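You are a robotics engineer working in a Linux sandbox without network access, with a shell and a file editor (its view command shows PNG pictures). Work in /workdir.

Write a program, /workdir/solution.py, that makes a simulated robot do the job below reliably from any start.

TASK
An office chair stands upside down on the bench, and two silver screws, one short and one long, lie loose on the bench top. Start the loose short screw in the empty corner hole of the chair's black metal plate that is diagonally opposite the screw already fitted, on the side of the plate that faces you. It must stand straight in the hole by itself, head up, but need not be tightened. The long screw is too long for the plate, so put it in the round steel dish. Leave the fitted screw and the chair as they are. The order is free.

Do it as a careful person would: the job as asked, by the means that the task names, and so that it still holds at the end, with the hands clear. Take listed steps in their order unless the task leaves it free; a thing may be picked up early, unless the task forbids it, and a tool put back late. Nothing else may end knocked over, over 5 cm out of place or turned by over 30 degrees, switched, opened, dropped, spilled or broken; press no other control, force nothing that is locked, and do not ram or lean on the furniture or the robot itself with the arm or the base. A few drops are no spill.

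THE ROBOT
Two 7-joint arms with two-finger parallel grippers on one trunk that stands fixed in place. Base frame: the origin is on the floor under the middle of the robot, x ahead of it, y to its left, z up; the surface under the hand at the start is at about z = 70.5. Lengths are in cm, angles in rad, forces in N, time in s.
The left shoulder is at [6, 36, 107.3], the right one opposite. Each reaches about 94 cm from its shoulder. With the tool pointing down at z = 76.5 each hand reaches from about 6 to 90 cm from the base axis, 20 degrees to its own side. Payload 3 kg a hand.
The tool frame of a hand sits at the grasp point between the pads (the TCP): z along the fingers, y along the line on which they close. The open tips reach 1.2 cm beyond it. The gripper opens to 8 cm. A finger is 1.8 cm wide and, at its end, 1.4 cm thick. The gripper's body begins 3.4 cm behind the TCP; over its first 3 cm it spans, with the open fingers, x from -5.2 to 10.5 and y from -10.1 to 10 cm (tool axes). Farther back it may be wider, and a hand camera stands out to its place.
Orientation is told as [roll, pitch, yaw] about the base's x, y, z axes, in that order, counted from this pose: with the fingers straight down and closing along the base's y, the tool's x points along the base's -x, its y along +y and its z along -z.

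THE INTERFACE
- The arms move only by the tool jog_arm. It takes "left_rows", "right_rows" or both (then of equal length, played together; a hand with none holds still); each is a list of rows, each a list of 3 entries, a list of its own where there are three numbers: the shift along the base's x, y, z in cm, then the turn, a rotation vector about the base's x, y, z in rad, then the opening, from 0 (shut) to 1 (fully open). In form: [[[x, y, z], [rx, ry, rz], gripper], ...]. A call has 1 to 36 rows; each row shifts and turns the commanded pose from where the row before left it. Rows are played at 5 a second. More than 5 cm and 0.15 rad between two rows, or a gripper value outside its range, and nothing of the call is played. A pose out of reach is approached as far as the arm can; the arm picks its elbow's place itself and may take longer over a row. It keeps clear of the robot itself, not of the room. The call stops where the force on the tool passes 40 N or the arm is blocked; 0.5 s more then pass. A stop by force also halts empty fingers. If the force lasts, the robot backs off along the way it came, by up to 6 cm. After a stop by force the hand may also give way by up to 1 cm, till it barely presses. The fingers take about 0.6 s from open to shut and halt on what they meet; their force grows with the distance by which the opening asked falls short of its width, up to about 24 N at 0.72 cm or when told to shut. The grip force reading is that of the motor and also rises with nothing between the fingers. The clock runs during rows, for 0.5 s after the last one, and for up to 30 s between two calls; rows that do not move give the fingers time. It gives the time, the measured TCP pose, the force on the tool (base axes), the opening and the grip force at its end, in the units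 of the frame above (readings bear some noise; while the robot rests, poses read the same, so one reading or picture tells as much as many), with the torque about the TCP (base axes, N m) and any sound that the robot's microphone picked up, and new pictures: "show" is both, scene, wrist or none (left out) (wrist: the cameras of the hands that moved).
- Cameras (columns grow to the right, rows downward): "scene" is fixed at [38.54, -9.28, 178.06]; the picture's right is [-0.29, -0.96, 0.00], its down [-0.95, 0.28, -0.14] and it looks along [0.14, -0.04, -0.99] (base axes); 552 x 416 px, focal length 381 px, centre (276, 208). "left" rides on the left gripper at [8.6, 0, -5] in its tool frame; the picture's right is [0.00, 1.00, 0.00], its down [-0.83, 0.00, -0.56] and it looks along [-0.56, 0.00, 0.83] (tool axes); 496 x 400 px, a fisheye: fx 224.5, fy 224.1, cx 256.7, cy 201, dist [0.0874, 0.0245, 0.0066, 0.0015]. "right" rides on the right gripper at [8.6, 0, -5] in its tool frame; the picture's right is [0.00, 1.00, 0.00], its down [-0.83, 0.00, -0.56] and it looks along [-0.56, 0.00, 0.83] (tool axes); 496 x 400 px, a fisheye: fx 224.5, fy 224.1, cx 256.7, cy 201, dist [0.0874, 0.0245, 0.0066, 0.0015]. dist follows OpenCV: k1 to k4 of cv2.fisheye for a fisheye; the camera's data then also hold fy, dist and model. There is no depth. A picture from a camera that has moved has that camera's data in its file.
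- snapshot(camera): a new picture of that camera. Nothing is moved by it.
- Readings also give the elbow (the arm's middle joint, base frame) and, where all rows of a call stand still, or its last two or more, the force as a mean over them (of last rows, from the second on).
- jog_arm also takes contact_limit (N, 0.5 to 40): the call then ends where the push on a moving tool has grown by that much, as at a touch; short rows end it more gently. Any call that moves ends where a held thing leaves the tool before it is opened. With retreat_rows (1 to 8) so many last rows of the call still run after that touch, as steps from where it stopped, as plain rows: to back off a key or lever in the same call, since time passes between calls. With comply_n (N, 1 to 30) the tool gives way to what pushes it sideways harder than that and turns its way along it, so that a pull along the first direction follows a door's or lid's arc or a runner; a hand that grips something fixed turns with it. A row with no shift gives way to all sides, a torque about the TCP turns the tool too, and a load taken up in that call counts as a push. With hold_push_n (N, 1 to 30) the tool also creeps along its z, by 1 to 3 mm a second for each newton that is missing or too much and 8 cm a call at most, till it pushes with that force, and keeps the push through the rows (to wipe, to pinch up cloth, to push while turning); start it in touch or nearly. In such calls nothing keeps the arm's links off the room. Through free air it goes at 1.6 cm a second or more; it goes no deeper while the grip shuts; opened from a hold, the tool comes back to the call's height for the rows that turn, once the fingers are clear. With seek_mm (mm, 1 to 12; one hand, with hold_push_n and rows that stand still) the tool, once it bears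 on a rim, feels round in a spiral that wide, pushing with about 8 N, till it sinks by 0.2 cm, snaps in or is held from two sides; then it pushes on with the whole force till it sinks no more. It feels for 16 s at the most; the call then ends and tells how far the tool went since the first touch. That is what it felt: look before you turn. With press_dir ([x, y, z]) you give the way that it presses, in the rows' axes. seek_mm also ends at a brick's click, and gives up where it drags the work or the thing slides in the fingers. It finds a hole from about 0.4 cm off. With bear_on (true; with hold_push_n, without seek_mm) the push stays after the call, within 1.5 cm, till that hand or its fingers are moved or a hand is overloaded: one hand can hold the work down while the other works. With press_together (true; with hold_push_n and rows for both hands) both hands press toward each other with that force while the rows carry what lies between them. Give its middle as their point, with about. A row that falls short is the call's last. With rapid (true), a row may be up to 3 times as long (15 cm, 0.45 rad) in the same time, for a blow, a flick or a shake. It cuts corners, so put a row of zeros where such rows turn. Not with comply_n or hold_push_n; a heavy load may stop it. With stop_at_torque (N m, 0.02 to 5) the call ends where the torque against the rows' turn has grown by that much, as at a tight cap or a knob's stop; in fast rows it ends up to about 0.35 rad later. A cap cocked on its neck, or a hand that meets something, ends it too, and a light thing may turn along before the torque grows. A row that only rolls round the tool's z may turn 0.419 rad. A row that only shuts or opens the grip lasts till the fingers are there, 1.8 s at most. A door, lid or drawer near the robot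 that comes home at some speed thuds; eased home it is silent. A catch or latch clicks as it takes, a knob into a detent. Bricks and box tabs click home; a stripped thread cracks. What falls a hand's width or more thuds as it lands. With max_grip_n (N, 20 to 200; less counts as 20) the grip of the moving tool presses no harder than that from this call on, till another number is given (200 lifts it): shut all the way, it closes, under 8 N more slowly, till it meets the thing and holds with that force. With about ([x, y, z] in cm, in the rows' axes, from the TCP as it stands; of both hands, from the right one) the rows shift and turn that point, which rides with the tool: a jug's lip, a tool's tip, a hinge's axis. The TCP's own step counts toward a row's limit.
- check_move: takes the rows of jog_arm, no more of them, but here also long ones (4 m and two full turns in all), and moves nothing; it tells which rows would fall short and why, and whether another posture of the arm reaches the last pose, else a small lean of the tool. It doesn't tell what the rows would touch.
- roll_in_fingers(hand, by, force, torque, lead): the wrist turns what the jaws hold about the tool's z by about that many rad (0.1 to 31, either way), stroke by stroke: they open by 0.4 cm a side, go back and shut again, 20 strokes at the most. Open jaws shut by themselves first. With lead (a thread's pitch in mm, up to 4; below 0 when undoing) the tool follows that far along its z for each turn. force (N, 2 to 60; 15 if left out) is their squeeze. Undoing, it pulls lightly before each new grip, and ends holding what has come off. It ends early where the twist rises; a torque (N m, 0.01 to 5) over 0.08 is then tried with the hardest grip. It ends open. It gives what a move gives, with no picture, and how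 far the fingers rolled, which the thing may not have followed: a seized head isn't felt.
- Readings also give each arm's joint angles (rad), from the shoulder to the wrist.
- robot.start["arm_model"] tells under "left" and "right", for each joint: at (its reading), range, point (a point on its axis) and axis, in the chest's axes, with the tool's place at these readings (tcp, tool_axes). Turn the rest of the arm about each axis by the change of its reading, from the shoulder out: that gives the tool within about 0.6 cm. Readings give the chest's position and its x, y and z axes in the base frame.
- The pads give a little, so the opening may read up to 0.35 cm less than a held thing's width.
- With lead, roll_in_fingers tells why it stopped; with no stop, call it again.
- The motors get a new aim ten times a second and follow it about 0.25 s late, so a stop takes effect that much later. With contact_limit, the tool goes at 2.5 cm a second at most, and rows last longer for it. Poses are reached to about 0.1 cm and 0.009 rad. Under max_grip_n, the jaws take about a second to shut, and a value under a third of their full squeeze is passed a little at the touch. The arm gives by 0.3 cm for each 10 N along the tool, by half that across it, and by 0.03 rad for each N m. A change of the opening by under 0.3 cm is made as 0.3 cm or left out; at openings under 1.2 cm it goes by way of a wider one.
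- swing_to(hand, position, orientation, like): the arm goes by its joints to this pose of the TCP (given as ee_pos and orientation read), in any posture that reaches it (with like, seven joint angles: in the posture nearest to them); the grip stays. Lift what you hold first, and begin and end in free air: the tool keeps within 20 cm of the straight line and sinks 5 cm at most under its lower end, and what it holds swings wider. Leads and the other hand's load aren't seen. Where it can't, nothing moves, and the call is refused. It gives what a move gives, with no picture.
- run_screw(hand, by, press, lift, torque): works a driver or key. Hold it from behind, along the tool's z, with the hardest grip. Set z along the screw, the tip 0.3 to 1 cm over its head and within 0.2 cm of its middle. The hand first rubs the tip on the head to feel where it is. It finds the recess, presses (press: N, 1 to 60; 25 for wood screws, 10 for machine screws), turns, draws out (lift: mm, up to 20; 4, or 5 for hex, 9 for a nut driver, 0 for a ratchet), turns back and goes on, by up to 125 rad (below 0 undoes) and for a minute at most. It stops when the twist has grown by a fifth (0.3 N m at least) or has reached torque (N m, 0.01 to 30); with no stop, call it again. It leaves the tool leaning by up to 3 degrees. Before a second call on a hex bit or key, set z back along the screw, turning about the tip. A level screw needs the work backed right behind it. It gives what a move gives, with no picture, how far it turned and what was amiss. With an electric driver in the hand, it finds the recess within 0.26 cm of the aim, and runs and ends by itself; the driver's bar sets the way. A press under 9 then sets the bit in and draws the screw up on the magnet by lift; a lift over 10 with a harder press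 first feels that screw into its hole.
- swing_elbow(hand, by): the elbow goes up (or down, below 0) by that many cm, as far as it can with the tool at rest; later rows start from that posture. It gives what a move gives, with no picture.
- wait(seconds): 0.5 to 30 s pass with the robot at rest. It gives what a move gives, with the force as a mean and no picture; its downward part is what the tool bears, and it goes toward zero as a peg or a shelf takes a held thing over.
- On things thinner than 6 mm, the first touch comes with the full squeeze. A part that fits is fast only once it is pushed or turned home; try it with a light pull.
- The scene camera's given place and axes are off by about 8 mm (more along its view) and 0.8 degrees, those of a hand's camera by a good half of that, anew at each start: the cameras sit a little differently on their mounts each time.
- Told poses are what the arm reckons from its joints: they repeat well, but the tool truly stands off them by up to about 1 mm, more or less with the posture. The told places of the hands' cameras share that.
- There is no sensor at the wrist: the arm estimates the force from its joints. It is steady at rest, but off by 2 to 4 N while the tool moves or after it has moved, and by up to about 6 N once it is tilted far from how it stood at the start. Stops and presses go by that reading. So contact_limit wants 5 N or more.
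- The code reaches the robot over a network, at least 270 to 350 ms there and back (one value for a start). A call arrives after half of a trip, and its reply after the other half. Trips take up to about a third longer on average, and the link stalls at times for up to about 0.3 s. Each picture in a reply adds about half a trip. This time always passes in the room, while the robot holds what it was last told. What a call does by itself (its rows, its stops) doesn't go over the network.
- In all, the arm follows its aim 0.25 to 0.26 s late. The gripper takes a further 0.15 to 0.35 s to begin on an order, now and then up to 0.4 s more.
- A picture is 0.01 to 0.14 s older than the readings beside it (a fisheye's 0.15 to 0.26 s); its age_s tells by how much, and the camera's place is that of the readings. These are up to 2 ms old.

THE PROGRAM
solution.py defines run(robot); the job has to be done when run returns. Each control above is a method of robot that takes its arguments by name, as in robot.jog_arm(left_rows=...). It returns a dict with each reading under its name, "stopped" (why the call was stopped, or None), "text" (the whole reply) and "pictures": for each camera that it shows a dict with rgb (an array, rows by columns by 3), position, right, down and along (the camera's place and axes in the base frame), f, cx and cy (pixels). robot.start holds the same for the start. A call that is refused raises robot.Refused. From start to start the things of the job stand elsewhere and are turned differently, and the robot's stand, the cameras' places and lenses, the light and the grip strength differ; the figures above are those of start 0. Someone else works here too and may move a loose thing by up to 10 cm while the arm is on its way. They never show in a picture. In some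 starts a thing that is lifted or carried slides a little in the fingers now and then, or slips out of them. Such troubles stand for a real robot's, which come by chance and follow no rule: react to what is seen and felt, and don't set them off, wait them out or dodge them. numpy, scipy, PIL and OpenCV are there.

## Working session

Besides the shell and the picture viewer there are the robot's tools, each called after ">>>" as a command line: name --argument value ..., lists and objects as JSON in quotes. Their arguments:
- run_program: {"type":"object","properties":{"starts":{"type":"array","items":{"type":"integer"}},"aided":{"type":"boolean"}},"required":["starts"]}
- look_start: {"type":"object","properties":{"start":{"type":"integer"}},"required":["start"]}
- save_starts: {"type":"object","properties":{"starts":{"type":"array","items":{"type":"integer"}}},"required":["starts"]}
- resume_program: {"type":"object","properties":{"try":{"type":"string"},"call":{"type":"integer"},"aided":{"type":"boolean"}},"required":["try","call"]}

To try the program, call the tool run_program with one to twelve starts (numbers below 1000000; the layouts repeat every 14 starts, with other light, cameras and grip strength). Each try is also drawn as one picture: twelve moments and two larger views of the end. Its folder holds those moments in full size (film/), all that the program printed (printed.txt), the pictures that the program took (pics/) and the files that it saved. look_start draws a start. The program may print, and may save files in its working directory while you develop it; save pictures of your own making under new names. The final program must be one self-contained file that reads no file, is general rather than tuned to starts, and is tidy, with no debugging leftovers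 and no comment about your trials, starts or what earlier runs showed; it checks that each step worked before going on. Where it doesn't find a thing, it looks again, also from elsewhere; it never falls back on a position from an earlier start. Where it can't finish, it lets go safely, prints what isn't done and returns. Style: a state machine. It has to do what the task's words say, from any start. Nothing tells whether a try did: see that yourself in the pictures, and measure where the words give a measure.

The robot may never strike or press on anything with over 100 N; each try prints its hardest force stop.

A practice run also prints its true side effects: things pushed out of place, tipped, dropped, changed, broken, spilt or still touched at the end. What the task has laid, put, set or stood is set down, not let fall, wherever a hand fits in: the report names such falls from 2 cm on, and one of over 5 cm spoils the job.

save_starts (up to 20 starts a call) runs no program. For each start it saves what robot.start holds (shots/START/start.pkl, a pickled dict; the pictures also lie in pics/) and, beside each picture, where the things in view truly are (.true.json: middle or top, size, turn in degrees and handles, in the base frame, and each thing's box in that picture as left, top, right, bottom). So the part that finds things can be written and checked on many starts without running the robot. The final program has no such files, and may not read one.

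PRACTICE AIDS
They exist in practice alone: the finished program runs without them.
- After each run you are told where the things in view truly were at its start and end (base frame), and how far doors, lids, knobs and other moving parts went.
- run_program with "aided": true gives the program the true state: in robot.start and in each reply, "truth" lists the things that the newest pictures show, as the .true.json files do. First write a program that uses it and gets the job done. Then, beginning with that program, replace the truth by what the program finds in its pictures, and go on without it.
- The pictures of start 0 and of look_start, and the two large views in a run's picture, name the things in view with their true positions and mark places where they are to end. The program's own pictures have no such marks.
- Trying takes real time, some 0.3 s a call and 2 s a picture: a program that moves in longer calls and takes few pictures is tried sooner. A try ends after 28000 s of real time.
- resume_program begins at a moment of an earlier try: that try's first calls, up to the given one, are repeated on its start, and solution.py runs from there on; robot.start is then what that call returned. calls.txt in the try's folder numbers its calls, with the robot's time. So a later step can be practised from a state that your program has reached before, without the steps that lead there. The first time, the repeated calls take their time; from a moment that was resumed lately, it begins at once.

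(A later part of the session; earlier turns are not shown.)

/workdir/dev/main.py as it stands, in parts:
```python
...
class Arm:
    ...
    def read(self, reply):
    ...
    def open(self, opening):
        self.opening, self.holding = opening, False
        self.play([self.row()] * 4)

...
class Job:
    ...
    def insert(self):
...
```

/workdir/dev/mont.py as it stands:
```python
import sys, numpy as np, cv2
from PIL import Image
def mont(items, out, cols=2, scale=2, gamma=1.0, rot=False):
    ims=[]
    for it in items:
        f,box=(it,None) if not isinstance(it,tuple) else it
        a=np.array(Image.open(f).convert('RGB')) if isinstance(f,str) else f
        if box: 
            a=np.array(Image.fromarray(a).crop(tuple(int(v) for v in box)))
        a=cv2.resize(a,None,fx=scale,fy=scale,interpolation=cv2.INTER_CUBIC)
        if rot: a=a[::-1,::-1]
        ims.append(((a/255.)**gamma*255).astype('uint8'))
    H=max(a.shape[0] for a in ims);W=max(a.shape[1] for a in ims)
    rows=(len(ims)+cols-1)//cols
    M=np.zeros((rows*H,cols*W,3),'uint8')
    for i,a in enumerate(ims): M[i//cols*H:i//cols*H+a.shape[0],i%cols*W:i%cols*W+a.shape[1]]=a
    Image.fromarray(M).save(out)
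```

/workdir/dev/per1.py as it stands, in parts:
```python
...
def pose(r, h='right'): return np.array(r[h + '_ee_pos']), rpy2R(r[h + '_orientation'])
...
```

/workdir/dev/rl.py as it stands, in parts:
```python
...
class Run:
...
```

```bash
cd /workdir; sed -n 330,760p dev/main.py
```

```text
    image = np.log(np.maximum(view.patch(origin, *chair.axes, xs, xs), 0) + 20)
    disc = blur(np.hypot(*np.meshgrid(*[np.arange(-30, 31) * step] * 2)) < 0.57, 2)
    row, column, score = best_match(blur(image, 2), disc)
    return chair.world(xs[0] + step * np.array([column, row]), origin[2]) if score > 0.62 else None


def spot_dish(view):
    """The middle of a disc of the dish's size that is brighter than the bench all round."""
    step = 0.3
    rgb, seen, points = view.plan(BENCH + DISH_HEIGHT - 0.4, step)
    light = np.log(rgb.mean(axis=2) + 10)
    x, y = np.meshgrid(*[np.arange(-32, 33) * step] * 2)
    outward, sectors = np.hypot(x, y) - DISH_RADIUS, np.degrees(np.arctan2(y, x)) % 360 // 30

    def mean_over(area):
        share, total = (cv2.filter2D(np.float32(image), -1, np.float32(area / area.sum()),
                                     borderType=cv2.BORDER_CONSTANT) for image in (seen, light * seen))
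        return np.where(share > 0.5, total / np.maximum(share, 0.5), np.nan)

    steps = np.array([mean_over((sectors == k) & (outward > -2.9) & (outward < -0.1))
                      - mean_over((sectors == k) & (outward > 0.3) & (outward < 2.1)) for k in range(12)])
    count = np.isfinite(steps).sum(axis=0)
    scores = np.exp(np.nansum(np.log(np.clip(steps, 0.02, 2)), axis=0) / np.maximum(count, 1))
    scores[(count < 8) | (np.linalg.norm(points - view.position, axis=-1) > 48)] = 0
    best = np.unravel_index(np.argmax(scores), scores.shape)
    return at_height(points[best], BENCH) if scores[best] > 0.42 else None


def spot_screw_in_dish(view, dish):
    """Whether a streak of a screw's size, darker or brighter than the steel, lies on the dish's floor."""
    step = 0.06
    xs = np.arange(-DISH_RADIUS, DISH_RADIUS, step)
    points = grid(at_height(dish, BENCH + 0.6), [1, 0, 0], [0, 1, 0], xs, xs)
    image = np.uint8(np.clip(view.sample(view.grey, points), 0, 255))
    floor = cv2.medianBlur(image, 41).astype(float)
    marked = blur(abs(image - floor), 1.5) > 6 + 0.06 * floor
    marked &= np.linalg.norm((points - dish)[..., :2], axis=-1) < DISH_RADIUS - 2.3
    return any(1.8 < np.ptp(long_axis(blob)[1]) < 4.8
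               for blob in blobs(marked, points, 9) if len(blob) * step ** 2 > 0.4)


def spot_screws(view, level):
    """Places and lengths of small bright things on a level, away from anything brightly coloured."""
    step = 0.12
    rgb, seen, points = view.plan(level + 0.5, step, half=36)
    rgb = blur(rgb, 1.2)
    grey = rgb.mean(axis=2)
    detail = bright_detail(grey, 21)
    seen = cv2.erode(np.uint8(seen), np.ones((11, 11))) > 0
    coloured = seen & (np.ptp(rgb, axis=2) > 25 + 0.7 * grey)
    found = []
    for blob in blobs(seen & (detail > 6 + 0.17 * (grey - detail)), points, 7):
        if len(blob) * step ** 2 < 0.3:
            continue
        middle, (_, along, across) = blob.mean(axis=0), long_axis(blob)
        if 1.2 < np.ptp(along) < 5 and np.ptp(across) < 2.6:
            away = np.linalg.norm(points - middle, axis=-1) - np.ptp(along) / 2
            around = seen & (away > 0.5) & (away < 2.5)
            calm = detail[away < 0].max() > 8 + 3 * np.percentile(detail[around], 90)
            if calm and not coloured[around].any():
                found.append((middle, np.ptp(along)))
    return found


def trace_screw(view, head, along, across, length):
    """Corrects a guess of a screw: its head, its sideways angle and its length, or None."""
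    step = 0.02
    xs, ys = np.arange(-1.5, 4.5, step), np.arange(-70, 71) * step
    core, wings, band = abs(ys) < 0.2, (abs(ys) > 0.25) & (abs(ys) < 0.55), abs(ys) < 0.5
    image = view.patch(head, along, across, xs, ys)
    image -= np.median(image[abs(ys) > 0.8], axis=0)
    shank = (xs > 0.35) & (xs < length - 0.1)
    shine = np.median(image[core][:, shank].mean(axis=0))
    if shine < 10:
        return None
    body = np.clip(image / shine, 0.15, 0.6) - 0.15
    weights = body[band][:, shank].sum(axis=0) + 1e-6
    middles = ys[band] @ body[band][:, shank] / weights
    slope, offset = np.polyfit(xs[shank], middles, 1, w=np.sqrt(weights))
    width = gaussian_filter1d(image[wings].mean(axis=0), 4)
    rim = xs[0] + step * peak(np.where(abs(xs) < 0.5, width, width.min()))
    fading = -gaussian_filter1d(body[core].mean(axis=0), 4, order=1)
    tip = xs[0] + step * peak(np.where(abs(xs - length) < 0.5, fading, 0))
    return head + along * rim + across * (offset + slope * rim), np.degrees(np.arctan(slope)), tip - rim


def measure_screw(view, near, level):
    """The screw that lies at about that place in a close view from above, or None."""
    step = 0.04
    xs = np.arange(-4, 4, step)
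    points = grid(at_height(near, level + 0.5), [1, 0, 0], [0, 1, 0], xs, xs)
    detail = blur(bright_detail(view.sample(view.grey, points), 45), 2.5)
    mask = detail > max(10, 0.2 * detail[62:138, 62:138].max())
    blob = min((b for b in blobs(mask, points, 9) if len(b) * step ** 2 > 0.5),
               key=lambda b: apart(b.mean(axis=0), near), default=None)
    if blob is None:
        return None
    yaw, along, across = long_axis(blob)
    if not (2 < np.ptp(along) < 4.2 and 0.7 < np.ptp(across) < 2):
        return None
    if np.ptp(across[along > along.max() - 0.8]) > np.ptp(across[along < along.min() + 0.8]):
        yaw, along = yaw + 180, -along
    head = at_height(blob.mean(axis=0) + heading(yaw) * (along.min() + 0.3), level + HEAD_RADIUS)
    length = np.ptp(along) - 0.35
    for _ in range(3):
        found = trace_screw(view, head, heading(yaw) - UP * 0.35 / length, heading(yaw + 90), length)
        if found is None or not 1.5 < found[2] < 3.8:
            return None
        head, yaw, length = at_height(found[0], head[2]), yaw + found[1], found[2]
    kind = min((SHORT, LONG), key=lambda known: abs(known - length))
    if abs(kind - length) > 0.3:
        return None
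    return Screw(head + heading(yaw) * (length - kind) / 3, yaw, kind, level)


# ------------------------------------------------------------------------------------- the arm

class Arm:
    """The right arm, moved by poses."""

    def __init__(self, robot):
        self.robot = robot
        self.opening = 8.0
        self.holding = False
        self.pose = None
        self.read(robot.start)
        picture = robot.start['pictures']['right']
        axes = np.column_stack([picture['right'], picture['down'], picture['along']])
        self.mount = (self.pose.axes.T @ (picture['position'] - self.pose.tcp),
                      Rotation.from_matrix(self.pose.axes.T @ axes).as_matrix())

    def read(self, reply):
        yaw, roll, pitch = Rotation.from_euler('xyz', reply['right_orientation']).as_euler('ZXY', degrees=True)
        yaw = nearest_turn(yaw, self.pose.yaw if self.pose else 0)
        self.pose = Pose(reply['right_ee_pos'], yaw, -pitch, roll)
        self.width = reply['right_width']
        self.force = np.array(reply['right_wrist_force'])
        self.reply = reply
        if self.holding and self.width < 0.2:
            self.holding = False
            raise Trouble('the screw slipped out of the fingers')

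    def row(self, shift=(0, 0, 0), turn=(0, 0, 0)):
        return [[float(v) for v in shift], [float(v) for v in turn], self.opening / 8]

    def play(self, rows, **options):
        """Plays rows and tells whether they all ran."""
        for first in range(0, len(rows), 18):
            self.read(self.robot.jog_arm(right_rows=rows[first:first + 18], **options))
            if self.reply['stopped']:
                return False
        return True

    def rows_to(self, goal, step=4.0, pivot=(0, 0, 0)):
        """Rows that take the tool's point `pivot` straight to its place in the goal."""
        start, end = self.pose.place(pivot), goal.place(pivot)
        turn = goal.angles - self.pose.angles
        count = int(max(np.linalg.norm(end - start) / step, np.linalg.norm(turn) / 7.5)) + 1
        poses = [Pose(start + t * (end - start), *(self.pose.angles + t * turn), by=pivot)
                 for t in np.linspace(0, 1, count + 1)]
        return [self.row(b.tcp - a.tcp, Rotation.from_matrix(b.axes @ a.axes.T).as_rotvec())
                for a, b in zip(poses, poses[1:])]

    def step(self, goal, step=4.0, pivot=(0, 0, 0), rest=1, **options):
        return self.play(self.rows_to(goal, step, pivot) + [self.row()] * rest, **options)

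    def is_at(self, goal, within):
        return (np.linalg.norm(goal.tcp - self.pose.tcp) < within
                and np.abs(goal.angles - self.pose.angles).max() < 1 + 3 * within)

    def move(self, goal, within=0.5, **options):
        """Goes straight to a pose through free air."""
        for _ in range(5):
            if self.is_at(goal, within):
                return
            if not self.step(goal, **options):
                raise Trouble('a move was stopped: %s' % self.reply['stopped'])
        if not self.is_at(goal, within + 0.2):
            raise Trouble('the arm did not reach its pose')

    def touch_down(self, z, step=0.1):
        """Lowers the tool toward that height and tells whether something stopped it."""
        for limit in (5, 7):
            if self.step(self.pose.at_height(z), step, rest=2, contact_limit=limit):
                return False
            if self.pose.tcp[2] < z + 1.6:
                break
        return True

    def open(self, opening):
        self.opening, self.holding = opening, False
        self.play([self.row()] * 4)

    def grip(self, least, most):
        """Shuts the fingers on a thing whose width lies between those bounds."""
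        self.opening = 0.0
        self.play([self.row()] * 6)
        if not least < self.width < most:
            self.open(2.6)
            raise Trouble('the fingers did not take the screw')
        self.holding = True

    def look(self):
        self.play([self.row()] * 2, show='wrist')
        return View(self.reply['pictures']['right'], self.mount, self.pose)


class Axis:
    """The hole's place and the head's forward slip in the fingers, fitted to all that was sensed."""

    def __init__(self, hole, slip_spread):
        self.rows, self.values = [], []
        self.add([1, 0, 0], hole[0], 0.08)
        self.add([0, 1, 0], hole[1], 0.08)
        self.add([0, 0, 1], 0, slip_spread)

    def add(self, row, value, spread):
        self.rows.append(np.array(row) / spread)
        self.values.append(value / spread)
        x, y, self.slip = np.linalg.lstsq(np.array(self.rows), self.values, rcond=None)[0]
        self.hole = np.array([x, y, MOUTH])

    def tip_went_in(self, tip, yaw):
        side = heading(yaw + 90)
        self.add(side, tip @ side, 0.06)

    def head_was_upright(self, head, yaw):
        self.add(heading(yaw) - UP, head @ heading(yaw), 0.05)


# ------------------------------------------------------------------------------------- the job

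class Job:
    """A state machine: each state does one step, checks it and returns the next state."""

    SURVEY = [Pose([44, 3, 90], 185, -48), Pose([42, -18, 90], 150, -34), Pose([31, -14, 88], 170, -10),
              Pose([33, 14, 88], 170, -10), Pose([42, 22, 88], 185, -40), Pose([56, -28, 87], 150, -40)]

    def __init__(self, robot):
        self.robot = robot
        self.arm = Arm(robot)
        self.tries = Counter()
        self.calibrated = False
        self.chair = self.dish = self.screw = self.axis = None
        self.hole_found = self.long_taken = self.long_done = self.short_done = False
        self.at_hole = self.in_hole = self.caught = False
        self.litter = []            # small things on the bench, other than the screw being worked on
        self.carry = None           # the hand's turn from the held screw, and its pitch when that lay level
        self.head = HEAD_GRIP       # the short screw's head in the tool frame
        self.skew = 0.0             # and its sideways angle there
        self.idle_force = 0.0       # the upward force that the arm reads with nothing touching it
        self.leaning = None         # where its head was seen while it stood loose in the hole

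    def run(self):
        state = self.clear_the_view
        while state:
            try:
                state = state()
            except (Trouble, self.robot.Refused, ValueError, IndexError) as trouble:
                print('%s: %s' % (state.__name__, trouble))
                if self.may_try('recover', 30):
                    state = self.recover
                else:
                    state = self.let_go if self.may_try('let go', 2) else self.report

    def may_try(self, what, times):
        self.tries[what] += 1
        return self.tries[what] <= times

    # --- moving about

    def is_clear(self, pose, opening):
        fingers, body = (pose.place(points) for points in hand_outline(opening))
        if self.chair and self.chair.hits(np.vstack([fingers, body - 0.7 * UP])):
            return False
        low = fingers[fingers[:, 2] < BENCH + 1.6]
        if any(apart(point, thing) < 2.2 for point in low for thing in self.litter):
            return False
        if self.dish is None:
            return True
        points = np.vstack([fingers, body])
        from_wall = np.linalg.norm((points - self.dish)[:, :2], axis=1) - DISH_RADIUS + 0.5
        return not np.any((abs(from_wall) < 1.6) & (points[:, 2] < BENCH + DISH_HEIGHT + 0.6))

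    def safe_height(self, point):
        return SEAT + 4.5 if self.chair and self.chair.covers(point, 1.0) else TRAVEL

    def is_usable(self, pose, opening):
        hover = pose.hovering(max(pose.tcp[2], self.safe_height(pose.tcp)))
        return all(p.reachable() and self.is_clear(p, opening) for p in (pose, hover))

    def travel(self, goal):
        """Goes to a pose by way of a height that clears everything on the bench."""
        arm = self.arm
        if apart(arm.pose.tcp, goal.tcp) > 5 or abs(arm.pose.angles - goal.angles).max() > 20:
            z = max(self.safe_height(arm.pose.tcp), self.safe_height(goal.tcp),
                    min(arm.pose.tcp[2], goal.tcp[2]))
            arm.move(arm.pose.hovering(z))
            arm.move(goal.hovering(z))
        arm.move(goal, step=4 if goal.tcp[2] > TRAVEL - 3 else 2)

    def look_at(self, point, distances):
        """A view of a point from above, with the point just ahead of the fingers."""
        outward = bearing(point - SHOULDER)
        yaws = sorted(outward + np.arange(0, 151, 25), key=lambda yaw: abs(yaw - outward - 125))
        for distance, pitch, yaw in itertools.product(distances, (-42, -30), yaws):
            aim = self.arm.mount[0] + distance * np.array([-0.62, 0, 0.785])
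            pose = Pose(point, yaw, pitch, by=aim)
            if self.is_usable(pose, self.arm.opening):
                self.travel(pose)
                return self.arm.look()
        return None

    def survey(self, poses):
        for pose in poses:
            self.travel(pose)
            yield self.arm.look()

    def chair_pose(self, x, y, above, yaw, pitch):
        return Pose(self.chair.world([x, y], SEAT + above), self.chair.yaw + yaw, pitch)

    def leave_chair(self):
        """Backs away from the plate the way the hand came, staying under the chair's legs."""
        arm = self.arm
        arm.move(arm.pose.at_height(max(arm.pose.tcp[2], SEAT + 5)), step=1)
        if arm.pose.pitch > 0:
            arm.move(self.chair_pose(-2, -0.5, 5.5, ENTRY, HANG_PITCH))
            arm.move(self.chair_pose(-25, -7, 5, ENTRY + 10, 12))
        else:
            arm.move(self.chair_pose(-25, -2, 5, 168, -45))
        self.at_hole = False

    # --- finding things

    def find_dish(self):
        """Finds the dish, first where it was last seen, and gives a close view of it."""
        hints = itertools.chain([self.dish], map(spot_dish, self.survey(self.SURVEY)))
        for hint in hints:
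            for _ in range(3):
                view = None if hint is None else self.look_at(at_height(hint, BENCH + 1), (22, 26, 19))
                seen = view and spot_dish(view)
                if seen is not None and apart(seen, hint) < 3:
                    self.dish = seen
                    return view
                hint = seen
        raise Trouble('the dish was not found')

    def screw_places(self, view, level, length):
        """Places in a view that may hold a screw, the likeliest first."""
        places = []
        for place, size in spot_screws(view, level):
            sight = place + (view.position - place) * (SEAT - place[2]) / (view.position[2] - place[2])
            if level == BENCH:
                hidden = self.chair.covers(place) or self.chair.covers(sight)
                free = not hidden and apart(self.chair.local(place), FRONT) < 42
            else:
                free = self.chair.covers(place, -2.5) and not self.chair.hits(place[None])
            if free and (self.dish is None or apart(place, self.dish) > DISH_RADIUS + 0.5):
                places.append((abs(size - length - 0.5) + apart(place, view.position) / 30, place))
        return [place for _, place in sorted(places, key=lambda entry: entry[0])[:5]]

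    def find_screw(self, length):
        over_seat = [self.chair_pose(-16, 0, 6, 168, -48), self.chair_pose(-15, 14, 6, 173, -48)]
        examined = []
        for level, poses in ((BENCH, self.SURVEY), (SEAT, over_seat)):
            for view in self.survey(poses):
                dish = spot_dish(view) if level == BENCH else None
                self.dish = self.dish if dish is None else dish
                places = self.screw_places(view, level, length)
                for place in places:
                    if all(apart(place, other) > 1.5 for other in examined):
                        close = self.look_at(place, (18, 14))
                        screw = close and measure_screw(close, place, level)
                        if screw and screw.length == length:
                            self.litter = [p for p in places + examined if apart(p, place) > 1.5]
                            return screw
                        examined.append(place)
        raise Trouble('the %s screw was not found' % ('short' if length == SHORT else 'long'))

    # --- taking and laying down

    def lower_onto(self, pose):
        """Brings the open fingers down round a screw."""
        arm = self.arm
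        self.travel(pose.shifted(1.5 * UP))
        arm.move(pose.shifted(1.5 * UP), within=0.1)
        arm.touch_down(pose.tcp[2] + 0.1, step=0.4)
        if not arm.is_at(pose, 0.45):
            raise Trouble('the fingers met something above the screw')
        for _ in range(3):
            if not arm.is_at(pose, 0.04):
                arm.step(pose, contact_limit=7)

    def shank_pose(self, screw, opening):
        """A pose that takes a lying screw by its shank, and by how much the hand is turned from it."""
        outward = bearing(screw.head - SHOULDER)
        middle = screw.head + 1.3 * heading(screw.yaw)
        for askew, pitch, roll, flip in itertools.product(
                (0, 25, -25, 45, -45), (0, -15, -30, -40), (0, 12, -12), (0, 180)):
            yaw = nearest_turn(screw.yaw + flip + askew, outward + 60)
            pose = low_pose(middle, screw.level, yaw, pitch, roll, opening)
            if self.is_usable(pose, opening):
                return pose, flip
        raise Trouble('the hand cannot get at the screw')

    def take_by_shank(self, screw):
        opening = 2.8
        pose, flip = self.shank_pose(screw, opening)
        self.arm.open(opening)
        self.lower_onto(pose)
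        self.arm.grip(0.25, 1.5)
        self.carry = (flip, pose.pitch)
        self.arm.move(self.arm.pose.shifted(3 * UP), step=1)

    def lay_down(self, places, floor):
        """Sets the held screw down, pointing away from the robot if the hand can do that."""
        flip, level = self.carry
        pitches = sorted({level, 0, -10, -20, -30}, key=lambda pitch: abs(pitch - level))
        for pitch, turn, place in itertools.product(pitches, (0, 25, -25, 60, -60, -100, 180), places):
            outward = bearing(place - SHOULDER)
            yaw = nearest_turn(outward - 65 + flip + turn, outward + 60)
            pose = low_pose(place, floor, yaw, pitch, 0, 2.4)
            if self.is_usable(pose, 2.4):
                break
        else:
            raise Trouble('there is no room to lay the screw down')
        self.travel(pose.shifted(2.5 * UP))
        self.arm.touch_down(pose.tcp[2] - 0.5, step=0.2)
        if self.arm.pose.tcp[2] < pose.tcp[2] + 1.0:
            self.arm.open(2.4)
        self.arm.move(self.arm.pose.shifted(4 * UP), step=1)
```

```bash
cd /workdir; sed -n 760,1400p dev/main.py
```

```text
        self.arm.move(self.arm.pose.shifted(4 * UP), step=1)
        if self.arm.holding:
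            raise Trouble('something is in the way of laying the screw down')

    def lay_on_bench(self):
        """Sets the held screw down at a free place where its head can be pinched afterwards."""
        def is_good(place):
            yaws = bearing(place - SHOULDER) + np.array([-75, -55])
            screws = [Screw(place + HEAD_RADIUS * UP - 2 * heading(yaw), yaw, SHORT, BENCH) for yaw in yaws]
            return all(apart(place, thing) > 7 for thing in self.litter) and all(map(self.pinch_pose, screws))

        places = [self.chair.world(FRONT + [x, y], BENCH) for y in (0, 7, -7, 14, -14, 21) for x in (0, 5)]
        places = [place for place in places if is_good(place)] or places
        first = self.tries['recover'] % len(places)
        self.lay_down(places[first:] + places[:first], BENCH)

    def pinch_pose(self, screw):
        """The pose that takes a lying screw by its head, or None where the hand cannot."""
        outward = bearing(screw.head - SHOULDER)
        pose = Pose(screw.head, nearest_turn(screw.yaw + 180, outward + 110), PICK_PITCH, by=HEAD_GRIP)
        return pose if 50 < pose.yaw - outward < 160 and self.is_usable(pose, 3.2) else None

    # --- working the screw in the hole

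    def hanging(self, head, yaw):
        """The pose with the screw hanging from `head`, rolled no more than the arm's reach needs."""
        forward = Pose([0, 0, 0], 0, HANG_PITCH).axes[0]
        inward = 1 if yaw < bearing(head - SHOULDER) else -1
        for extra in np.arange(0, 11, 0.25):
            pose = Pose(head, yaw, HANG_PITCH, inward * extra - self.skew, by=self.head + self.axis.slip * forward)
            if pose.stretch() < ARM_LENGTH:
                break
        return pose

    def hang_over_hole(self):
        """Comes in under the chair's legs and turns the hand till a pinched screw hangs upright."""
        self.travel(self.chair_pose(-25, -7, 3, ENTRY + 10, 12))
        self.at_hole = True
        self.arm.move(self.chair_pose(-20, -6, 5, ENTRY + 10, 15))
        self.arm.move(self.hanging(self.chair.hole + 4.5 * UP, self.chair.yaw + ENTRY))

    def head_height(self):
        return self.arm.pose.place(self.head)[2]

    def turns(self, yaw):
        return np.linspace(self.arm.pose.yaw, yaw, int(abs(yaw - self.arm.pose.yaw) / 10.5) + 2)

    def swing_head(self, yaw, z):
        """Turns the hand about the hole's axis at a height where it bears on nothing."""
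        arm = self.arm
        for stage in self.turns(yaw):
            goal = self.hanging(at_height(self.axis.hole, z), stage)
            error = goal.place(self.head) - arm.pose.place(self.head)
            if not arm.step(goal.shifted(-0.3 * error), pivot=self.head):
                raise Trouble('the turn was stopped: %s' % arm.reply['stopped'])
            self.idle_force += 0.2 * (arm.force[2] - self.idle_force)
        arm.move(goal, within=0.06)

    def stroke(self, yaw):
        """Turns the screw about the hole's axis while pressing it down."""
        arm, push = self.arm, max(1.0, PRESS + self.idle_force)
        for stage in self.turns(yaw):
            goal = self.hanging(at_height(self.axis.hole, self.head_height()), stage)
            if not arm.step(goal, pivot=self.head, hold_push_n=push, press_dir=[0, 0, -1]):
                raise Trouble('the turn was stopped: %s' % arm.reply['stopped'])

    def peck(self, head, yaw):
        """Lowers the screw with its head over that place and gives the height at which it stops."""
        self.arm.move(self.hanging(at_height(head, PLATE + SHORT + 0.4), yaw), within=0.04, step=1)
        self.arm.touch_down(self.hanging(at_height(head, MOUTH + SHORT - 0.4), yaw).tcp[2])
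        return self.head_height()

    def note_tip_on_thread(self):
        """With the tip resting on the thread, the head's height tells where it sits in the fingers."""
        self.head = self.head + (MOUTH + SHORT - self.head_height()) * self.arm.pose.axes[2]

    def feel_stop(self, yaw, way, z):
        """Leans the screw along the hand's heading till the hole's wall stops it; gives the head's place."""
        arm, along, resting = self.arm, way * heading(yaw), None
        for lean in np.arange(0.2, 1.1, 0.09):
            goal = self.hanging(at_height(self.axis.hole, z), yaw).shifted(lean * along)
            error = goal.place(self.head) - arm.pose.place(self.head)
            excess = 0 if resting is None else max(error @ along - 0.09, 0)
            arm.step(goal.shifted(-excess * along), rest=3)
            push = -arm.force @ along
            if resting is not None and push > resting + 2.8:
                return arm.pose.place(self.head)
            resting = push if resting is None else 0.7 * resting + 0.3 * push
        return None

    def feel_upright(self, z):
        """The screw is upright midway between the two walls of the plate's slot."""
        yaw, felt = self.chair.yaw, 0
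        self.swing_head(yaw, z)
        for ways in ((-1, 1), (1, -1)) * 2:
            stops = [stop for stop in (self.feel_stop(yaw, way, z) for way in ways) if stop is not None]
            if not stops:
                raise Trouble('the screw is not in the hole')
            if len(stops) == 2 and 0.78 < apart(*stops) < 1.15:
                self.axis.head_was_upright(np.mean(stops, axis=0), yaw)
                felt += 1
            self.arm.move(self.hanging(at_height(self.axis.hole, z), yaw), within=0.08)
            if felt == 2:
                break

    def thread_holds(self):
        """Pulls lightly: a screw whose thread has caught does not come up."""
        arm, limit, lifts, holds = self.arm, self.arm.pose.tcp[2] + 0.2, 0, False
        while not holds and arm.pose.tcp[2] < limit and lifts < 14:
            arm.play([arm.row(0.12 * UP)] + [arm.row()] * 3)
            lifts, holds = lifts + 1, arm.force[2] < self.idle_force - 7.5
        arm.play([arm.row(-0.12 * UP)] * lifts + [arm.row()] * 2)
        return holds

    # --- the states

    def clear_the_view(self):
        arm = self.arm
        rows = arm.rows_to(Pose([40, -20, 92], 60))
        shift = (np.array([26, 50, 99]) - self.robot.start['left_ee_pos']) / len(rows)
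        left = [[list(shift * min(1, 4.5 / np.linalg.norm(shift))), [0, 0, 0], 1]] * len(rows)
        arm.read(self.robot.jog_arm(left_rows=left, right_rows=rows))
        return self.choose

    def choose(self):
        if not self.calibrated:
            return self.calibrate if self.may_try('calibrate', 3) else self.withdraw
        if not self.hole_found and self.may_try('chair', 4):
            return self.find_chair
        if self.chair and not self.long_done and self.may_try('long', 9):
            return self.inspect_dish
        if self.hole_found and not self.short_done and self.may_try('short', 12):
            return self.inspect_hole if self.in_hole else self.find_short
        return self.withdraw

    def calibrate(self):
        for x, y in ((42, 0), (42, -22), (42, 20), (38, 10)):
            self.travel(Pose([x, y, TRAVEL], 150, -45))
            shots = []
            for opening in (1.6, 4.8, 8.0):
                self.arm.open(opening)
                shots.append((self.arm.look(), self.arm.width))
            mount = fit_mount(shots)
            if mount:
                self.arm.mount, self.calibrated = mount, True
                return self.choose
        raise Trouble('the fingers do not show clearly')

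    def find_chair(self):
        self.arm.open(8.0)
        first = self.tries['chair'] - 1
        for chair in map(spot_chair, self.survey(self.SURVEY[first:] + self.SURVEY[:first])):
            if chair:
                self.chair = chair
                return self.find_hole
        raise Trouble('the chair was not found')

    def find_hole(self):
        fitted = False
        for x, y, above in ((-13.5, 5, 5.5), (-12, 10, 6), (-8, 1, 7)):
            self.travel(self.chair_pose(x, y, above, 173, -48))
            view = self.arm.look()
            chair = spot_chair(view)
            if chair and apart(chair.hole, self.chair.hole) < 3:
                self.chair = chair
                fitted = spot_fitted_screw(view, chair)
            if fitted:
                break
        if not fitted:
            raise Trouble('no fitted screw shows diagonally opposite the hole')
        self.at_hole, holes = True, []
        for x, y, yaw in ((-2.8, 0.5, 168), (-2.2, 0.2, 178), (-3.5, 0, 160), (-2.5, -0.8, 172)):
            self.arm.move(self.chair_pose(x, y, 3, yaw, -45))
            hole = spot_hole(self.arm.look(), self.chair)
            agree = [other for other in holes if hole is not None and apart(hole, other) < 0.15]
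            if agree:
                self.chair, self.hole_found = Chair((hole + agree[0]) / 2, self.chair.yaw), True
                self.leave_chair()
                return self.choose
            holes += [] if hole is None else [hole]
        raise Trouble('the hole was not found')

    def inspect_dish(self):
        self.arm.open(8.0)
        view = self.find_dish()
        if not self.long_taken:
            return self.take_long
        if not spot_screw_in_dish(view, self.dish):
            closer = self.look_at(at_height(self.dish, BENCH + 1), (17, 28))
            if not (closer and spot_screw_in_dish(closer, self.dish)):
                return self.take_long
        self.long_done = True
        return self.choose

    def take_long(self):
        self.screw = self.find_screw(LONG)
        self.take_by_shank(self.screw)
        self.long_taken = True
        return self.put_long

    def put_long(self):
        self.find_dish()
        self.lay_down([self.dish, self.dish + 2 * heading(bearing(self.dish - SHOULDER))], BENCH + 0.2)
        return self.choose

    def find_short(self):
        self.screw = self.find_screw(SHORT)
        return self.pinch_short if self.pinch_pose(self.screw) else self.relay_short

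    def relay_short(self):
        self.take_by_shank(self.screw)
        self.lay_on_bench()
        return self.choose

    def pinch_short(self):
        arm, screw = self.arm, self.screw
        arm.open(3.2)
        for back, above in ((1.8, 2.6), (1.4, 1.8)):
            self.travel(self.pinch_pose(screw).shifted(above * UP - back * heading(screw.yaw)))
            screw = measure_screw(arm.look(), screw.head + heading(screw.yaw), screw.level)
            if not (screw and screw.length == SHORT and self.pinch_pose(screw)):
                raise Trouble('the short screw is no longer where it was seen')
        pose = self.pinch_pose(screw)
        self.lower_onto(pose)
        arm.grip(0.9, 1.5)
        self.head = (screw.head - arm.pose.tcp) @ arm.pose.axes * [1, 0, 1]
        self.carry = (180, PICK_PITCH)
        arm.move(arm.pose.shifted(4 * UP), step=1)
        return self.inspect_pinch

    def inspect_pinch(self):
        view = self.arm.look().in_hand()
        along, across = -Pose([0, 0, 0], 0, HANG_PITCH).axes[2], np.array([0, 1.0, 0])
        head, skew = self.head, 0.0
        for _ in range(3):
            turn = np.radians(skew)
            found = trace_screw(view, head, along + turn * across, across - turn * along, SHORT)
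            if found is None:
                raise Trouble('the screw does not show between the fingers')
            head, skew = found[0] + along * (found[2] - SHORT), skew + found[1]
        if np.linalg.norm(head - HEAD_GRIP) > 0.3 or abs(skew) > 6:
            raise Trouble('the screw sits badly between the fingers')
        self.head, self.skew = head * [1, 0, 1], skew
        return self.insert

    def insert(self):
        arm, yaw = self.arm, self.chair.yaw + ENTRY
        self.axis = Axis(self.chair.hole, 0.12)
        self.hang_over_hole()
        plate = self.peck(self.chair.world([1.0, -0.2], SEAT), yaw)
        if not -0.3 < plate - PLATE - SHORT < 0.52:
            raise Trouble('the screw has slid in the fingers')
        offsets = [(0.08 * i + 0.04 * (j % 2), 0.07 * j) for i in range(-5, 6) for j in range(-3, 4)]
        for ahead, aside in sorted(offsets, key=lambda o: np.hypot(o[0], 1.8 * o[1]))[:45]:
            arm.move(arm.pose.shifted((plate + 0.4 - self.head_height()) * UP), within=0.15, step=1)
            height = self.peck(self.chair.hole + ahead * heading(yaw) + aside * heading(yaw + 90), yaw)
            if height < plate - 0.55:
                self.in_hole = True
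                self.axis.tip_went_in(arm.pose.place(self.head), yaw)
                return self.start_thread
        raise Trouble('the screw did not find the hole')

    def start_thread(self):
        yaw, z = self.chair.yaw, MOUTH + SHORT
        for _ in range(2):
            self.note_tip_on_thread()
            self.feel_upright(z + 0.1)
            self.swing_head(yaw + STROKE[0], z + 0.1)
            self.stroke(yaw + STROKE[1])
            if self.thread_holds():
                return self.screw_in
            if self.head_height() > z + 0.25:
                raise Trouble('the screw came out of the hole')
        self.swing_head(yaw + ENTRY, self.head_height())
        self.arm.open(2.6)
        raise Trouble('the thread did not catch')

    def screw_in(self):
        arm, yaw, self.skew = self.arm, self.chair.yaw, 0.0
        for count in range(6):
            arm.open(1.9)
            self.swing_head(yaw + SHORT_STROKE[0], MOUTH + SHORT - 0.02 * count)
            arm.grip(0.9, 1.5)
            self.stroke(yaw + SHORT_STROKE[1])
        self.caught = self.thread_holds()
        arm.open(2.2)
        self.leave_chair()
        return self.inspect_hole

    def inspect_hole(self):
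        self.arm.open(8.0)
        self.travel(self.chair_pose(-25, -2, 4, 168, -45))
        self.at_hole = True
        for x, y, yaw in ((-2.8, 0.5, 168), (-2.2, 0.2, 178), (-3.8, -0.8, 160)):
            self.arm.move(self.chair_pose(x, y, 4.5, yaw, -45))
            head = spot_head(self.arm.look(), self.chair)
            if head is not None:
                break
        self.leave_chair()
        if self.caught and head is not None and apart(head, self.chair.hole) < 0.3:
            self.short_done = True
            return self.choose
        self.leaning = self.chair.hole if head is None else head
        return self.regrip

    def regrip(self):
        """Takes the screw that stands in the hole; the shutting fingers set it upright sideways."""
        arm, yaw = self.arm, self.chair.yaw + ENTRY
        nudges = ((0, 0), (0, 0.08), (0, -0.08), (0.08, 0), (-0.08, 0))
        hole = self.chair.world(nudges[self.tries['regrip'] % len(nudges)], MOUTH + SHORT)
        self.tries['regrip'] += 1
        self.head, self.skew, self.axis = HEAD_GRIP + [0.07, 0, 0.1], 0.0, Axis(hole, 0.2)
        pose = self.hanging(hole + heading(yaw) * ((self.leaning - hole) @ heading(yaw)), yaw)
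        arm.open(3.2)
        self.hang_over_hole()
        self.lower_onto(pose)
        self.in_hole = self.caught = False
        arm.grip(0.9, 1.5)
        self.in_hole = True
        return self.screw_in if self.thread_holds() else self.start_thread

    def recover(self):
        arm = self.arm
        if self.in_hole and arm.holding:
            self.in_hole = self.thread_holds()
            if self.in_hole:
                arm.open(2.2)
        if self.at_hole:
            self.leave_chair()
        if arm.holding and self.screw.length == LONG and self.may_try('put', 2):
            return self.put_long
        if arm.holding:
            self.lay_on_bench()
        return self.choose

    def withdraw(self):
        self.travel(Pose([38, -20, 90], 90, -10))
        return self.report

    def let_go(self):
        """Sets down what is still held, right where the hand is."""
        arm = self.arm
        if arm.holding:
            arm.touch_down(BENCH + 0.7, step=0.4)
            arm.open(2.4)
        arm.step(arm.pose.at_height(max(arm.pose.tcp[2], SEAT + 5)), step=1)
        return self.report

    def report(self):
        if not self.long_done:
            print('Not done: the long screw is not in the dish.')
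        if not self.short_done:
            print('Not done: the short screw is not started in its hole.')


def run(robot):
    Job(robot).run()
```

```bash
cd /workdir; cat dev/rl.py; cat dev/tail.py; ls runs | tail -12; cat runs/044_start8/out.txt | cut -c1-220 | head -80
```

```text
import sys,pickle; sys.path.insert(0,'/workdir/dev')
import main as M, numpy as np, cv2
from mont import mont
np.set_printoptions(linewidth=200,precision=2,suppress=True)
class Run:
    def __init__(s,name):
        import glob
        s.dir=sorted(glob.glob(f'/workdir/runs/{name}*'))[0]
        s.L=L=pickle.load(open(s.dir+'/log.pkl','rb'))
        class R: start=L[0][1]
        s.arm=arm=M.Arm(R); shots=[]
        for t,r in L:
            if t=='calibrate' and r.get('pictures'):
                arm.read(r); shots.append((M.View(r['pictures']['right'],arm.mount,arm.pose),arm.width))
                if len(shots)==3:
                    m=M.fit_mount(shots); shots=[]
                    if m: arm.mount=m; break
    def views(s,*tags):
        for i,(t,r) in enumerate(s.L):
            s.arm.read(r)
            if (not tags or t in tags) and r.get('pictures') and 'right' in r['pictures']:
                v=M.View(r['pictures']['right'],s.arm.mount,s.arm.pose); v.i=i; v.tag=t; v.reply=r; v.pose=s.arm.pose; yield v
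    def line(s,key):
        return [l for l in open(s.dir+'/out.txt') if l.startswith(key)]
def u8(a):
    a=np.clip(a,0,255).astype('uint8')
    return a if a.ndim==3 else np.repeat(a[...,None],3,2)


import pickle, traceback
class Spy:
    def __init__(s, robot): s.r = robot; s.start = robot.start; s.Refused = robot.Refused; s.log = [('start', robot.start)]; s.tag = ''; s.peek = False; s.n = 0; s.last = robot.start
    def jog_arm(s, **k):
        if s.peek and 'truth' in s.start and 'show' not in k: k['show'] = 'wrist'
        r = s.r.jog_arm(**k); s.n += 1; s.last = r; s.log.append((s.tag, r)); return r
    def __getattr__(s, n): return getattr(s.r, n)
    def screw(s, name='short screw'):
        for x in s.last.get('truth') or []:
            if x['name'] == name and not (abs(x['centre'][2] - 77.9) < .15 and x['tilt'] < 1): return x['centre'], x['yaw'], x['tilt']
OUT = []
def say(*a): OUT.append(' '.join(np.array2string(x, precision=2, suppress_small=True) if isinstance(x, np.ndarray) else '%.2f' % x if isinstance(x, float) else str(x) for x in a))
def hook(name, after=None, before=None):
    f = getattr(Job, name)
    def g(self, *a, **k):
        old = self.robot.tag; self.robot.tag = name
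        if before: before(self, a, k)
        try: r = f(self, *a, **k)
        except Trouble as t:
            if not hasattr(t, 'said'): t.said = 1; say('!!', name, t, 'call', self.robot.n, self.arm.pose.tcp, self.arm.pose.angles, self.arm.reply['right_joint angles'])
            raise
        finally: self.robot.tag = old; self.robot.peek = False
        if after: after(self, r, a, k)
        return r
    g.__name__ = name; setattr(Job, name, g)
def peek(self):
    if 'truth' in self.robot.start:
        self.robot.last = self.robot.r.snapshot(camera='right'); return self.robot.screw()
for n in 'clear_the_view calibrate find_chair find_hole take_long put_long inspect_dish find_short relay_short pinch_short inspect_pinch insert start_thread screw_in regrip inspect_hole recover withdraw'.split():
    if hasattr(Job, n): hook(n, before=lambda s, a, k, n=n: say('##', n, 'call', s.robot.n, 't', s.arm.reply.get('time')))
hook('find_hole', lambda s, r, a, k: say('hole', s.chair.hole, s.chair.yaw, s.arm.mount[0]))
hook('find_screw', lambda s, r, a, k: say('screw', r.head, r.yaw, r.length, r.level))
hook('find_dish', lambda s, r, a, k: say('dish', s.dish))
hook('inspect_pinch', lambda s, r, a, k: say('pinch', s.head, s.skew, s.arm.width, s.robot.screw(), s.arm.pose.place(s.head)))
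hook('peck', lambda s, r, a, k: say('peck', (a[0] - s.chair.hole)[:2], r - SHORT, s.arm.force, peek(s) if TRACE > 1 else ''))
hook('feel_stop', lambda s, r, a, k: say('  stop', a[1], None if r is None else (r - s.chair.hole) @ heading(a[0]), s.arm.force, peek(s) if TRACE > 1 else ''))
hook('feel_upright', lambda s, r, a, k: say('upright', (s.axis.hole - s.chair.hole)[:2], float(s.axis.slip), peek(s)))
def stroke_before(s, a, k): s.mark = len(s.robot.log); s.long = s.arm.pose.yaw - a[0] > 90; s.robot.peek = TRACE and s.long
def stroke_after(s, r, a, k):
    if s.long:
        T = []
        for _, x in s.robot.log[s.mark:]: s.robot.last = x; t = s.robot.screw(); T.append(t and t[2])
        say('stroke z', s.head_height(), 'idle', s.idle_force, T if TRACE else '')
hook('swing_head'); hook('stroke', stroke_after, stroke_before)
hook('thread_holds', lambda s, r, a, k: say('holds', r, s.arm.force, peek(s)))
hook('inspect_hole', lambda s, r, a, k: say('inspected', s.short_done, s.leaning, s.robot.screw()))
hook('inspect_dish', lambda s, r, a, k: say('in dish', s.long_done))
TRACE = 1
hook('hang_over_hole'); hook('regrip', lambda s, r, a, k: say('regripped', s.arm.width, peek(s)))
_may = Job.may_try
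Job.may_try = lambda s, what, times: _may(s, what, min(times, 4))
def run(robot):
    spy = Spy(robot); job = Job(spy)
    import io, contextlib
    said = io.StringIO()
    try:
        with contextlib.redirect_stdout(said): job.run()
        print(' | '.join(said.getvalue().splitlines()[-3:])[:300], '[%d lines]' % len(said.getvalue().splitlines()))
    except Exception: say(traceback.format_exc()); print(traceback.format_exc()[-600:])
    finally:
        open('out.txt', 'w').write('\n'.join(OUT) + '\n')
        pickle.dump([(t, r) for t, r in spy.log], open('log.pkl', 'wb'))
042_start6
043_start15
043_start20
043_start3
044_start10
044_start12
044_start13
044_start14
044_start16
044_start7
044_start8
044_start9
## clear_the_view call 0 t 0.00
## calibrate call 1 t 2.60
## find_chair call 9 t 19.10
## find_hole call 13 t 26.10
hole [80.45 -3.88 78.5 ] 11.95 [ 8.69  0.07 -5.29]
## inspect_dish call 22 t 41.60
dish [ 31.99 -16.42  70.5 ]
in dish False
## take_long call 35 t 64.10
screw [47.22 13.23 71.15] 337.04 3.05 70.50
## put_long call 53 t 100.20
dish [ 32.   -16.33  70.5 ]
## inspect_dish call 65 t 127.10
dish [ 32.02 -16.52  70.5 ]
in dish True
## find_short call 71 t 139.20
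screw [48.07 -0.9  71.15] 329.18 2.25 70.50
## pinch_short call 78 t 151.90
## inspect_pinch call 90 t 172.10
pinch [-0.46 -0.    0.9 ] 2.49 1.13 None [48.09 -0.87 75.13]
## insert call 91 t 173.40
peck [1.02 0.01] 79.00 [-0.1  0.   0.9] 
peck [0. 0.] 79.00 [ 0.6 -0.3  1.1] 
peck [-0.07 -0.04] 78.72 [1.  0.1 1.5] 
peck [0.07 0.04] 78.27 [ 1.3 -0.6  1.6] 
## start_thread call 122 t 223.30
  stop -1 -0.73 [5.4 1.5 0.3] 
  stop 1 0.33 [-5.1 -1.3  1.9] 
  stop 1 0.33 [-4.1 -0.7  2.7] 
  stop -1 -0.69 [5.6 0.4 0.1] 
upright [-0.04 -0.03] 0.13 None
!! swing_head the screw slipped out of the fingers call 165 [80.13 -4.92 81.38] [68.43 36.03 -2.73] [-0.168, 1.175, 0.709, 1.361, -0.253, 0.386, -0.951]
## recover call 165 t 290.90
## inspect_hole call 168 t 297.10
inspected False [80.08 -3.6  80.25] None
## regrip call 175 t 312.70
holds False [ 0.2 -0.1  0.1] None
regripped 1.13 None
## start_thread call 188 t 338.30
  stop -1 -0.42 [3.3 0.1 1.9] 
  stop 1 0.16 [-6.6  0.5  1.6] 
  stop 1 0.60 [-6.  -4.3  3.5] 
  stop -1 -0.36 [ 5.1 -0.1  0.6] 
  stop -1 -0.42 [ 7.7  1.8 -1.7] 
  stop 1 0.52 [-5.2 -4.1 -0.6] 
upright [0.01 0.  ] -0.07 None
stroke z 80.16 idle 0.19 
holds False [-1.9 -3.7  7. ] None
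  stop -1 -0.56 [7.4 1.4 0. ] 
  stop 1 0.51 [-5.5 -4.2  1.8] 
  stop 1 0.55 [-6.2 -3.5  3.1] 
  stop -1 -0.58 [5.8 0.8 1.6] 
upright [0. 0.] -0.03 None
stroke z 80.19 idle -0.10 
holds True [-3.  -1.6  5.2] None
## screw_in call 334 t 565.00
holds True [ 3.  -2.7  7. ] None
## inspect_hole call 463 t 768.90
inspected True [80.08 -3.6  80.25] None
## withdraw call 470 t 784.80
```

```bash
cd /workdir; cat > /tmp/a.py <<'E'
import sys; sys.path.insert(0,'/workdir/dev')
from rl import *
R=Run('044_start8')
for i in range(152,170):
    t,r=R.L[i]; R.arm.read(r)
    print(i,t,R.arm.pose.tcp,R.arm.pose.angles,R.arm.force,r['right_width'],r['right_grasp_force'],r['right_ft_torque'],r['stopped'], r['right_joint angles'])
print(R.L[165][1]['text'])
E
python /tmp/a.py; cat runs/044_start8/printed.txt | head; ls runs/044_start8
```

```text
152 feel_stop [79.1  -4.14 81.11] [11.99 36.02 -2.5 ] [1.9 0.  0.4] 1.13 31.2 [0.2, -0.18, 0.1] None [0.681, 1.004, -0.311, 1.511, 0.115, 0.066, 0.253]
153 feel_stop [79.01 -4.24 81.11] [12.05 36.08 -2.41] [2.  1.5 0.3] 1.13 30.9 [0.23, -0.14, 0.08] None [0.679, 1.0, -0.309, 1.517, 0.115, 0.063, 0.251]
154 feel_stop [78.91 -4.24 81.06] [11.47 36.14 -2.5 ] [ 2.6 -1.1  1.8] 1.13 31.3 [0.16, -0.09, 0.12] None [0.691, 1.002, -0.321, 1.522, 0.119, 0.061, 0.264]
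155 feel_stop [78.9  -4.25 81.07] [12.17 35.96 -2.41] [5.6 0.4 0.1] 1.13 31.6 [0.19, -0.1, 0.13] None [0.675, 0.997, -0.304, 1.524, 0.113, 0.059, 0.246]
156 feel_upright [79.23 -4.08 81.04] [11.79 35.62 -2.42] [-1.3 -1.4  0. ] 1.13 31.4 [0.1, -0.16, 0.19] None [0.679, 1.009, -0.311, 1.497, 0.117, 0.08, 0.257]
157 feel_upright [79.46 -4.13 81.17] [12.19 36.37 -2.58] [-0.9 -0.9  0.2] 1.13 31.4 [0.06, -0.12, 0.12] None [0.674, 1.011, -0.309, 1.496, 0.112, 0.066, 0.248]
158 feel_upright [79.43 -4.05 81.05] [11.82 35.62 -2.38] [ 0.  -1.1 -0.6] 1.13 31.1 [0.1, -0.1, 0.17] None [0.677, 1.012, -0.309, 1.491, 0.115, 0.084, 0.257]
159 swing_head [79.36 -4.1  81.04] [11.73 36.37 -2.58] [ 0.  -1.  -0.3] 1.13 31.3 [0.19, -0.05, 0.2] None [0.684, 1.014, -0.319, 1.499, 0.115, 0.066, 0.262]
160 swing_head [79.41 -4.25 81.14] [21.24 35.67 -2.42] [-0.4  0.2 -0.4] 1.13 31.4 [0.01, 0.06, 0.21] None [0.51, 0.979, -0.117, 1.508, 0.04, 0.04, 0.052]
161 swing_head [79.54 -4.42 81.03] [30.79 36.08 -2.64] [-0.5 -0.6  0.2] 1.13 30.6 [0.18, 0.02, 0.18] None [0.33, 0.983, 0.086, 1.508, -0.045, 0.026, -0.154]
162 swing_head [79.63 -4.56 81.1 ] [40.22 36.24 -2.26] [-0.1  1.  -0.2] 1.13 30.9 [0.09, 0.06, 0.04] None [0.147, 1.009, 0.297, 1.497, -0.124, 0.063, -0.363]
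163 swing_head [79.67 -4.73 81.12] [49.41 35.74 -2.61] [ 0.4  0.8 -0.2] 1.13 30.6 [0.13, 0.02, 0.07] None [0.014, 1.051, 0.454, 1.473, -0.185, 0.145, -0.555]
164 swing_head [79.85 -4.78 81.03] [59.25 36.14 -2.5 ] [-1.1  0.9  0.2] 1.13 31.3 [0.17, -0.11, -0.04] None [-0.101, 1.122, 0.607, 1.424, -0.229, 0.251, -0.77]
165 swing_head [80.13 -4.92 81.38] [68.43 36.03 -2.73] [-0.8 -0.1  2.6] 0.0 21.1 [0.06, -0.01, 0.1] stopped in row 3 (right hand): the force on the tool passed its limit at 40 N (the readings are from after the stop); the commanded pose is now the measured one [-0.168, 1.175, 0.709, 1.361, -0.253, 0.386, -0.951]
166 recover [80.1  -4.84 83.36] [68.24 35.91 -2.69] [-0.6  1.5 -1.3] 0.0 21.0 [0.07, 0.07, 0.04] None [-0.176, 1.134, 0.716, 1.384, -0.246, 0.4, -0.935]
167 recover [78.59 -4.78 84.05] [28.02 36.21  0.  ] [ 0.5  0.7 -1.3] 0.0 21.6 [0.25, -0.07, 0.17] None [0.307, 0.89, 0.108, 1.595, -0.054, 0.031, -0.087]
168 recover [ 57.4  -15.9   83.41] [38.25 12.03 -0.11] [1.3 0.6 0. ] 0.0 21.5 [0.01, 0.12, 0.05] None [0.099, 0.389, 0.244, 2.344, -0.098, 0.222, -0.258]
169 inspect_hole [ 57.44 -15.88  83.44] [38.25 11.92 -0.11] [1.3 0.6 0. ] 8.0 0.1 [0.04, 0.16, 0.04] None [0.101, 0.389, 0.243, 2.342, -0.098, 0.225, -0.258]
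time: 290.9
left_ee_pos: [27.5, 47.93, 99.05]
left_orientation: [-0.002, 0.002, -0.002]
left_wrist_force: [-1.0, -0.3, 0.2]
left_ft_torque: [0.12, -0.12, 0.07]
left_width: 8.0
left_grasp_force: 0.1
left_joint angles: [0.056, -1.138, -0.654, 3.033, -0.627, 1.225, -0.016]
left_elbow: [-19.58, 42.49, 126.5]
right_ee_pos: [80.13, -4.92, 81.38]
right_orientation: [-0.059, -0.628, 1.229]
right_wrist_force: [-0.8, -0.1, 2.6]
right_ft_torque: [0.06, -0.01, 0.1]
right_width: 0.0
right_grasp_force: 21.1
right_joint angles: [-0.168, 1.175, 0.709, 1.361, -0.253, 0.386, -0.951]
right_elbow: [37.99, -35.99, 113.69]
right joints allow a turn about the tool's z of: [3.665, -3.142]
chest position: [-0.01, -0.01, 107.29]
chest axes: [[1.0, 0.0, 0.0001], [0.0, 1.0, 0.0], [-0.0001, 0.0, 1.0]]
stops so far: 1, the hardest at 40 N
stopped in row 3 (right hand): the force on the tool passed its limit at 40 N (the readings are from after the stop); the commanded pose is now the measured one
start_thread: the screw slipped out of the fingers [1 lines]
calls.txt
film
film.png
log.pkl
out.txt
pics
printed.txt
solution.py
```

```bash
cd /workdir; cat > /tmp/lint.py <<'E'
import ast,re,sys,collections
src=open('dev/main.py').read(); t=ast.parse(src)
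names=collections.Counter()
for n in ast.walk(t):
    if isinstance(n,ast.Name) and isinstance(n.ctx,ast.Load): names[n.id]+=1
    if isinstance(n,ast.Attribute) and isinstance(n.ctx,ast.Load): names[n.attr]+=1
for n in ast.walk(t):
    if isinstance(n,(ast.FunctionDef,ast.ClassDef)) and not names[n.name] and not n.name.startswith('__'): print('unused def',n.name,n.lineno)
    if isinstance(n,ast.Name) and isinstance(n.ctx,ast.Store) and not names[n.id] and n.id!='_': print('unused name',n.id,n.lineno)
    if isinstance(n,ast.Attribute) and isinstance(n.ctx,ast.Store) and not names[n.attr]: print('unused attr',n.attr,n.lineno)
    if isinstance(n,ast.alias) and not names[(n.asname or n.name)]: print('unused import',n.name)
    if isinstance(n,ast.FunctionDef):
        loads={x.id for x in ast.walk(n) if isinstance(x,ast.Name) and isinstance(x.ctx,ast.Load)}
        for x in ast.walk(n):
            if isinstance(x,ast.Name) and isinstance(x.ctx,ast.Store) and x.id not in loads and x.id!='_': print('unused local',x.id,x.lineno)
        for a in n.args.args:
            if a.arg not in loads and a.arg!='self': print('unused arg',a.arg,n.lineno)
print(sorted(((len(l),i+1) for i,l in enumerate(src.splitlines())),reverse=True)[:12])
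print(re.findall(r'.*(?:truth|open\(\'|debug|TODO|trial|start \d).*',src))
E
python /tmp/lint.py; cat dev/ed.py
```

```text
[(115, 789), (111, 462), (110, 769), (109, 837), (108, 768), (108, 577), (107, 771), (106, 359), (106, 350), (104, 855), (104, 566), (104, 565)]
[]
class Ed:
    def __init__(s,f='/workdir/dev/main.py'): s.f=f; s.s=open(f).read()
    def rep(s,a,b):
        assert s.s.count(a)==1,(s.s.count(a),a)
        s.s=s.s.replace(a,b)
    def between(s,a,b,new):
        assert s.s.count(a)==1,(s.s.count(a),a)
        i=s.s.index(a); j=s.s.index(b,i); s.s=s.s[:i]+new+s.s[j:]
    def save(s): open(s.f,'w').write(s.s)
```

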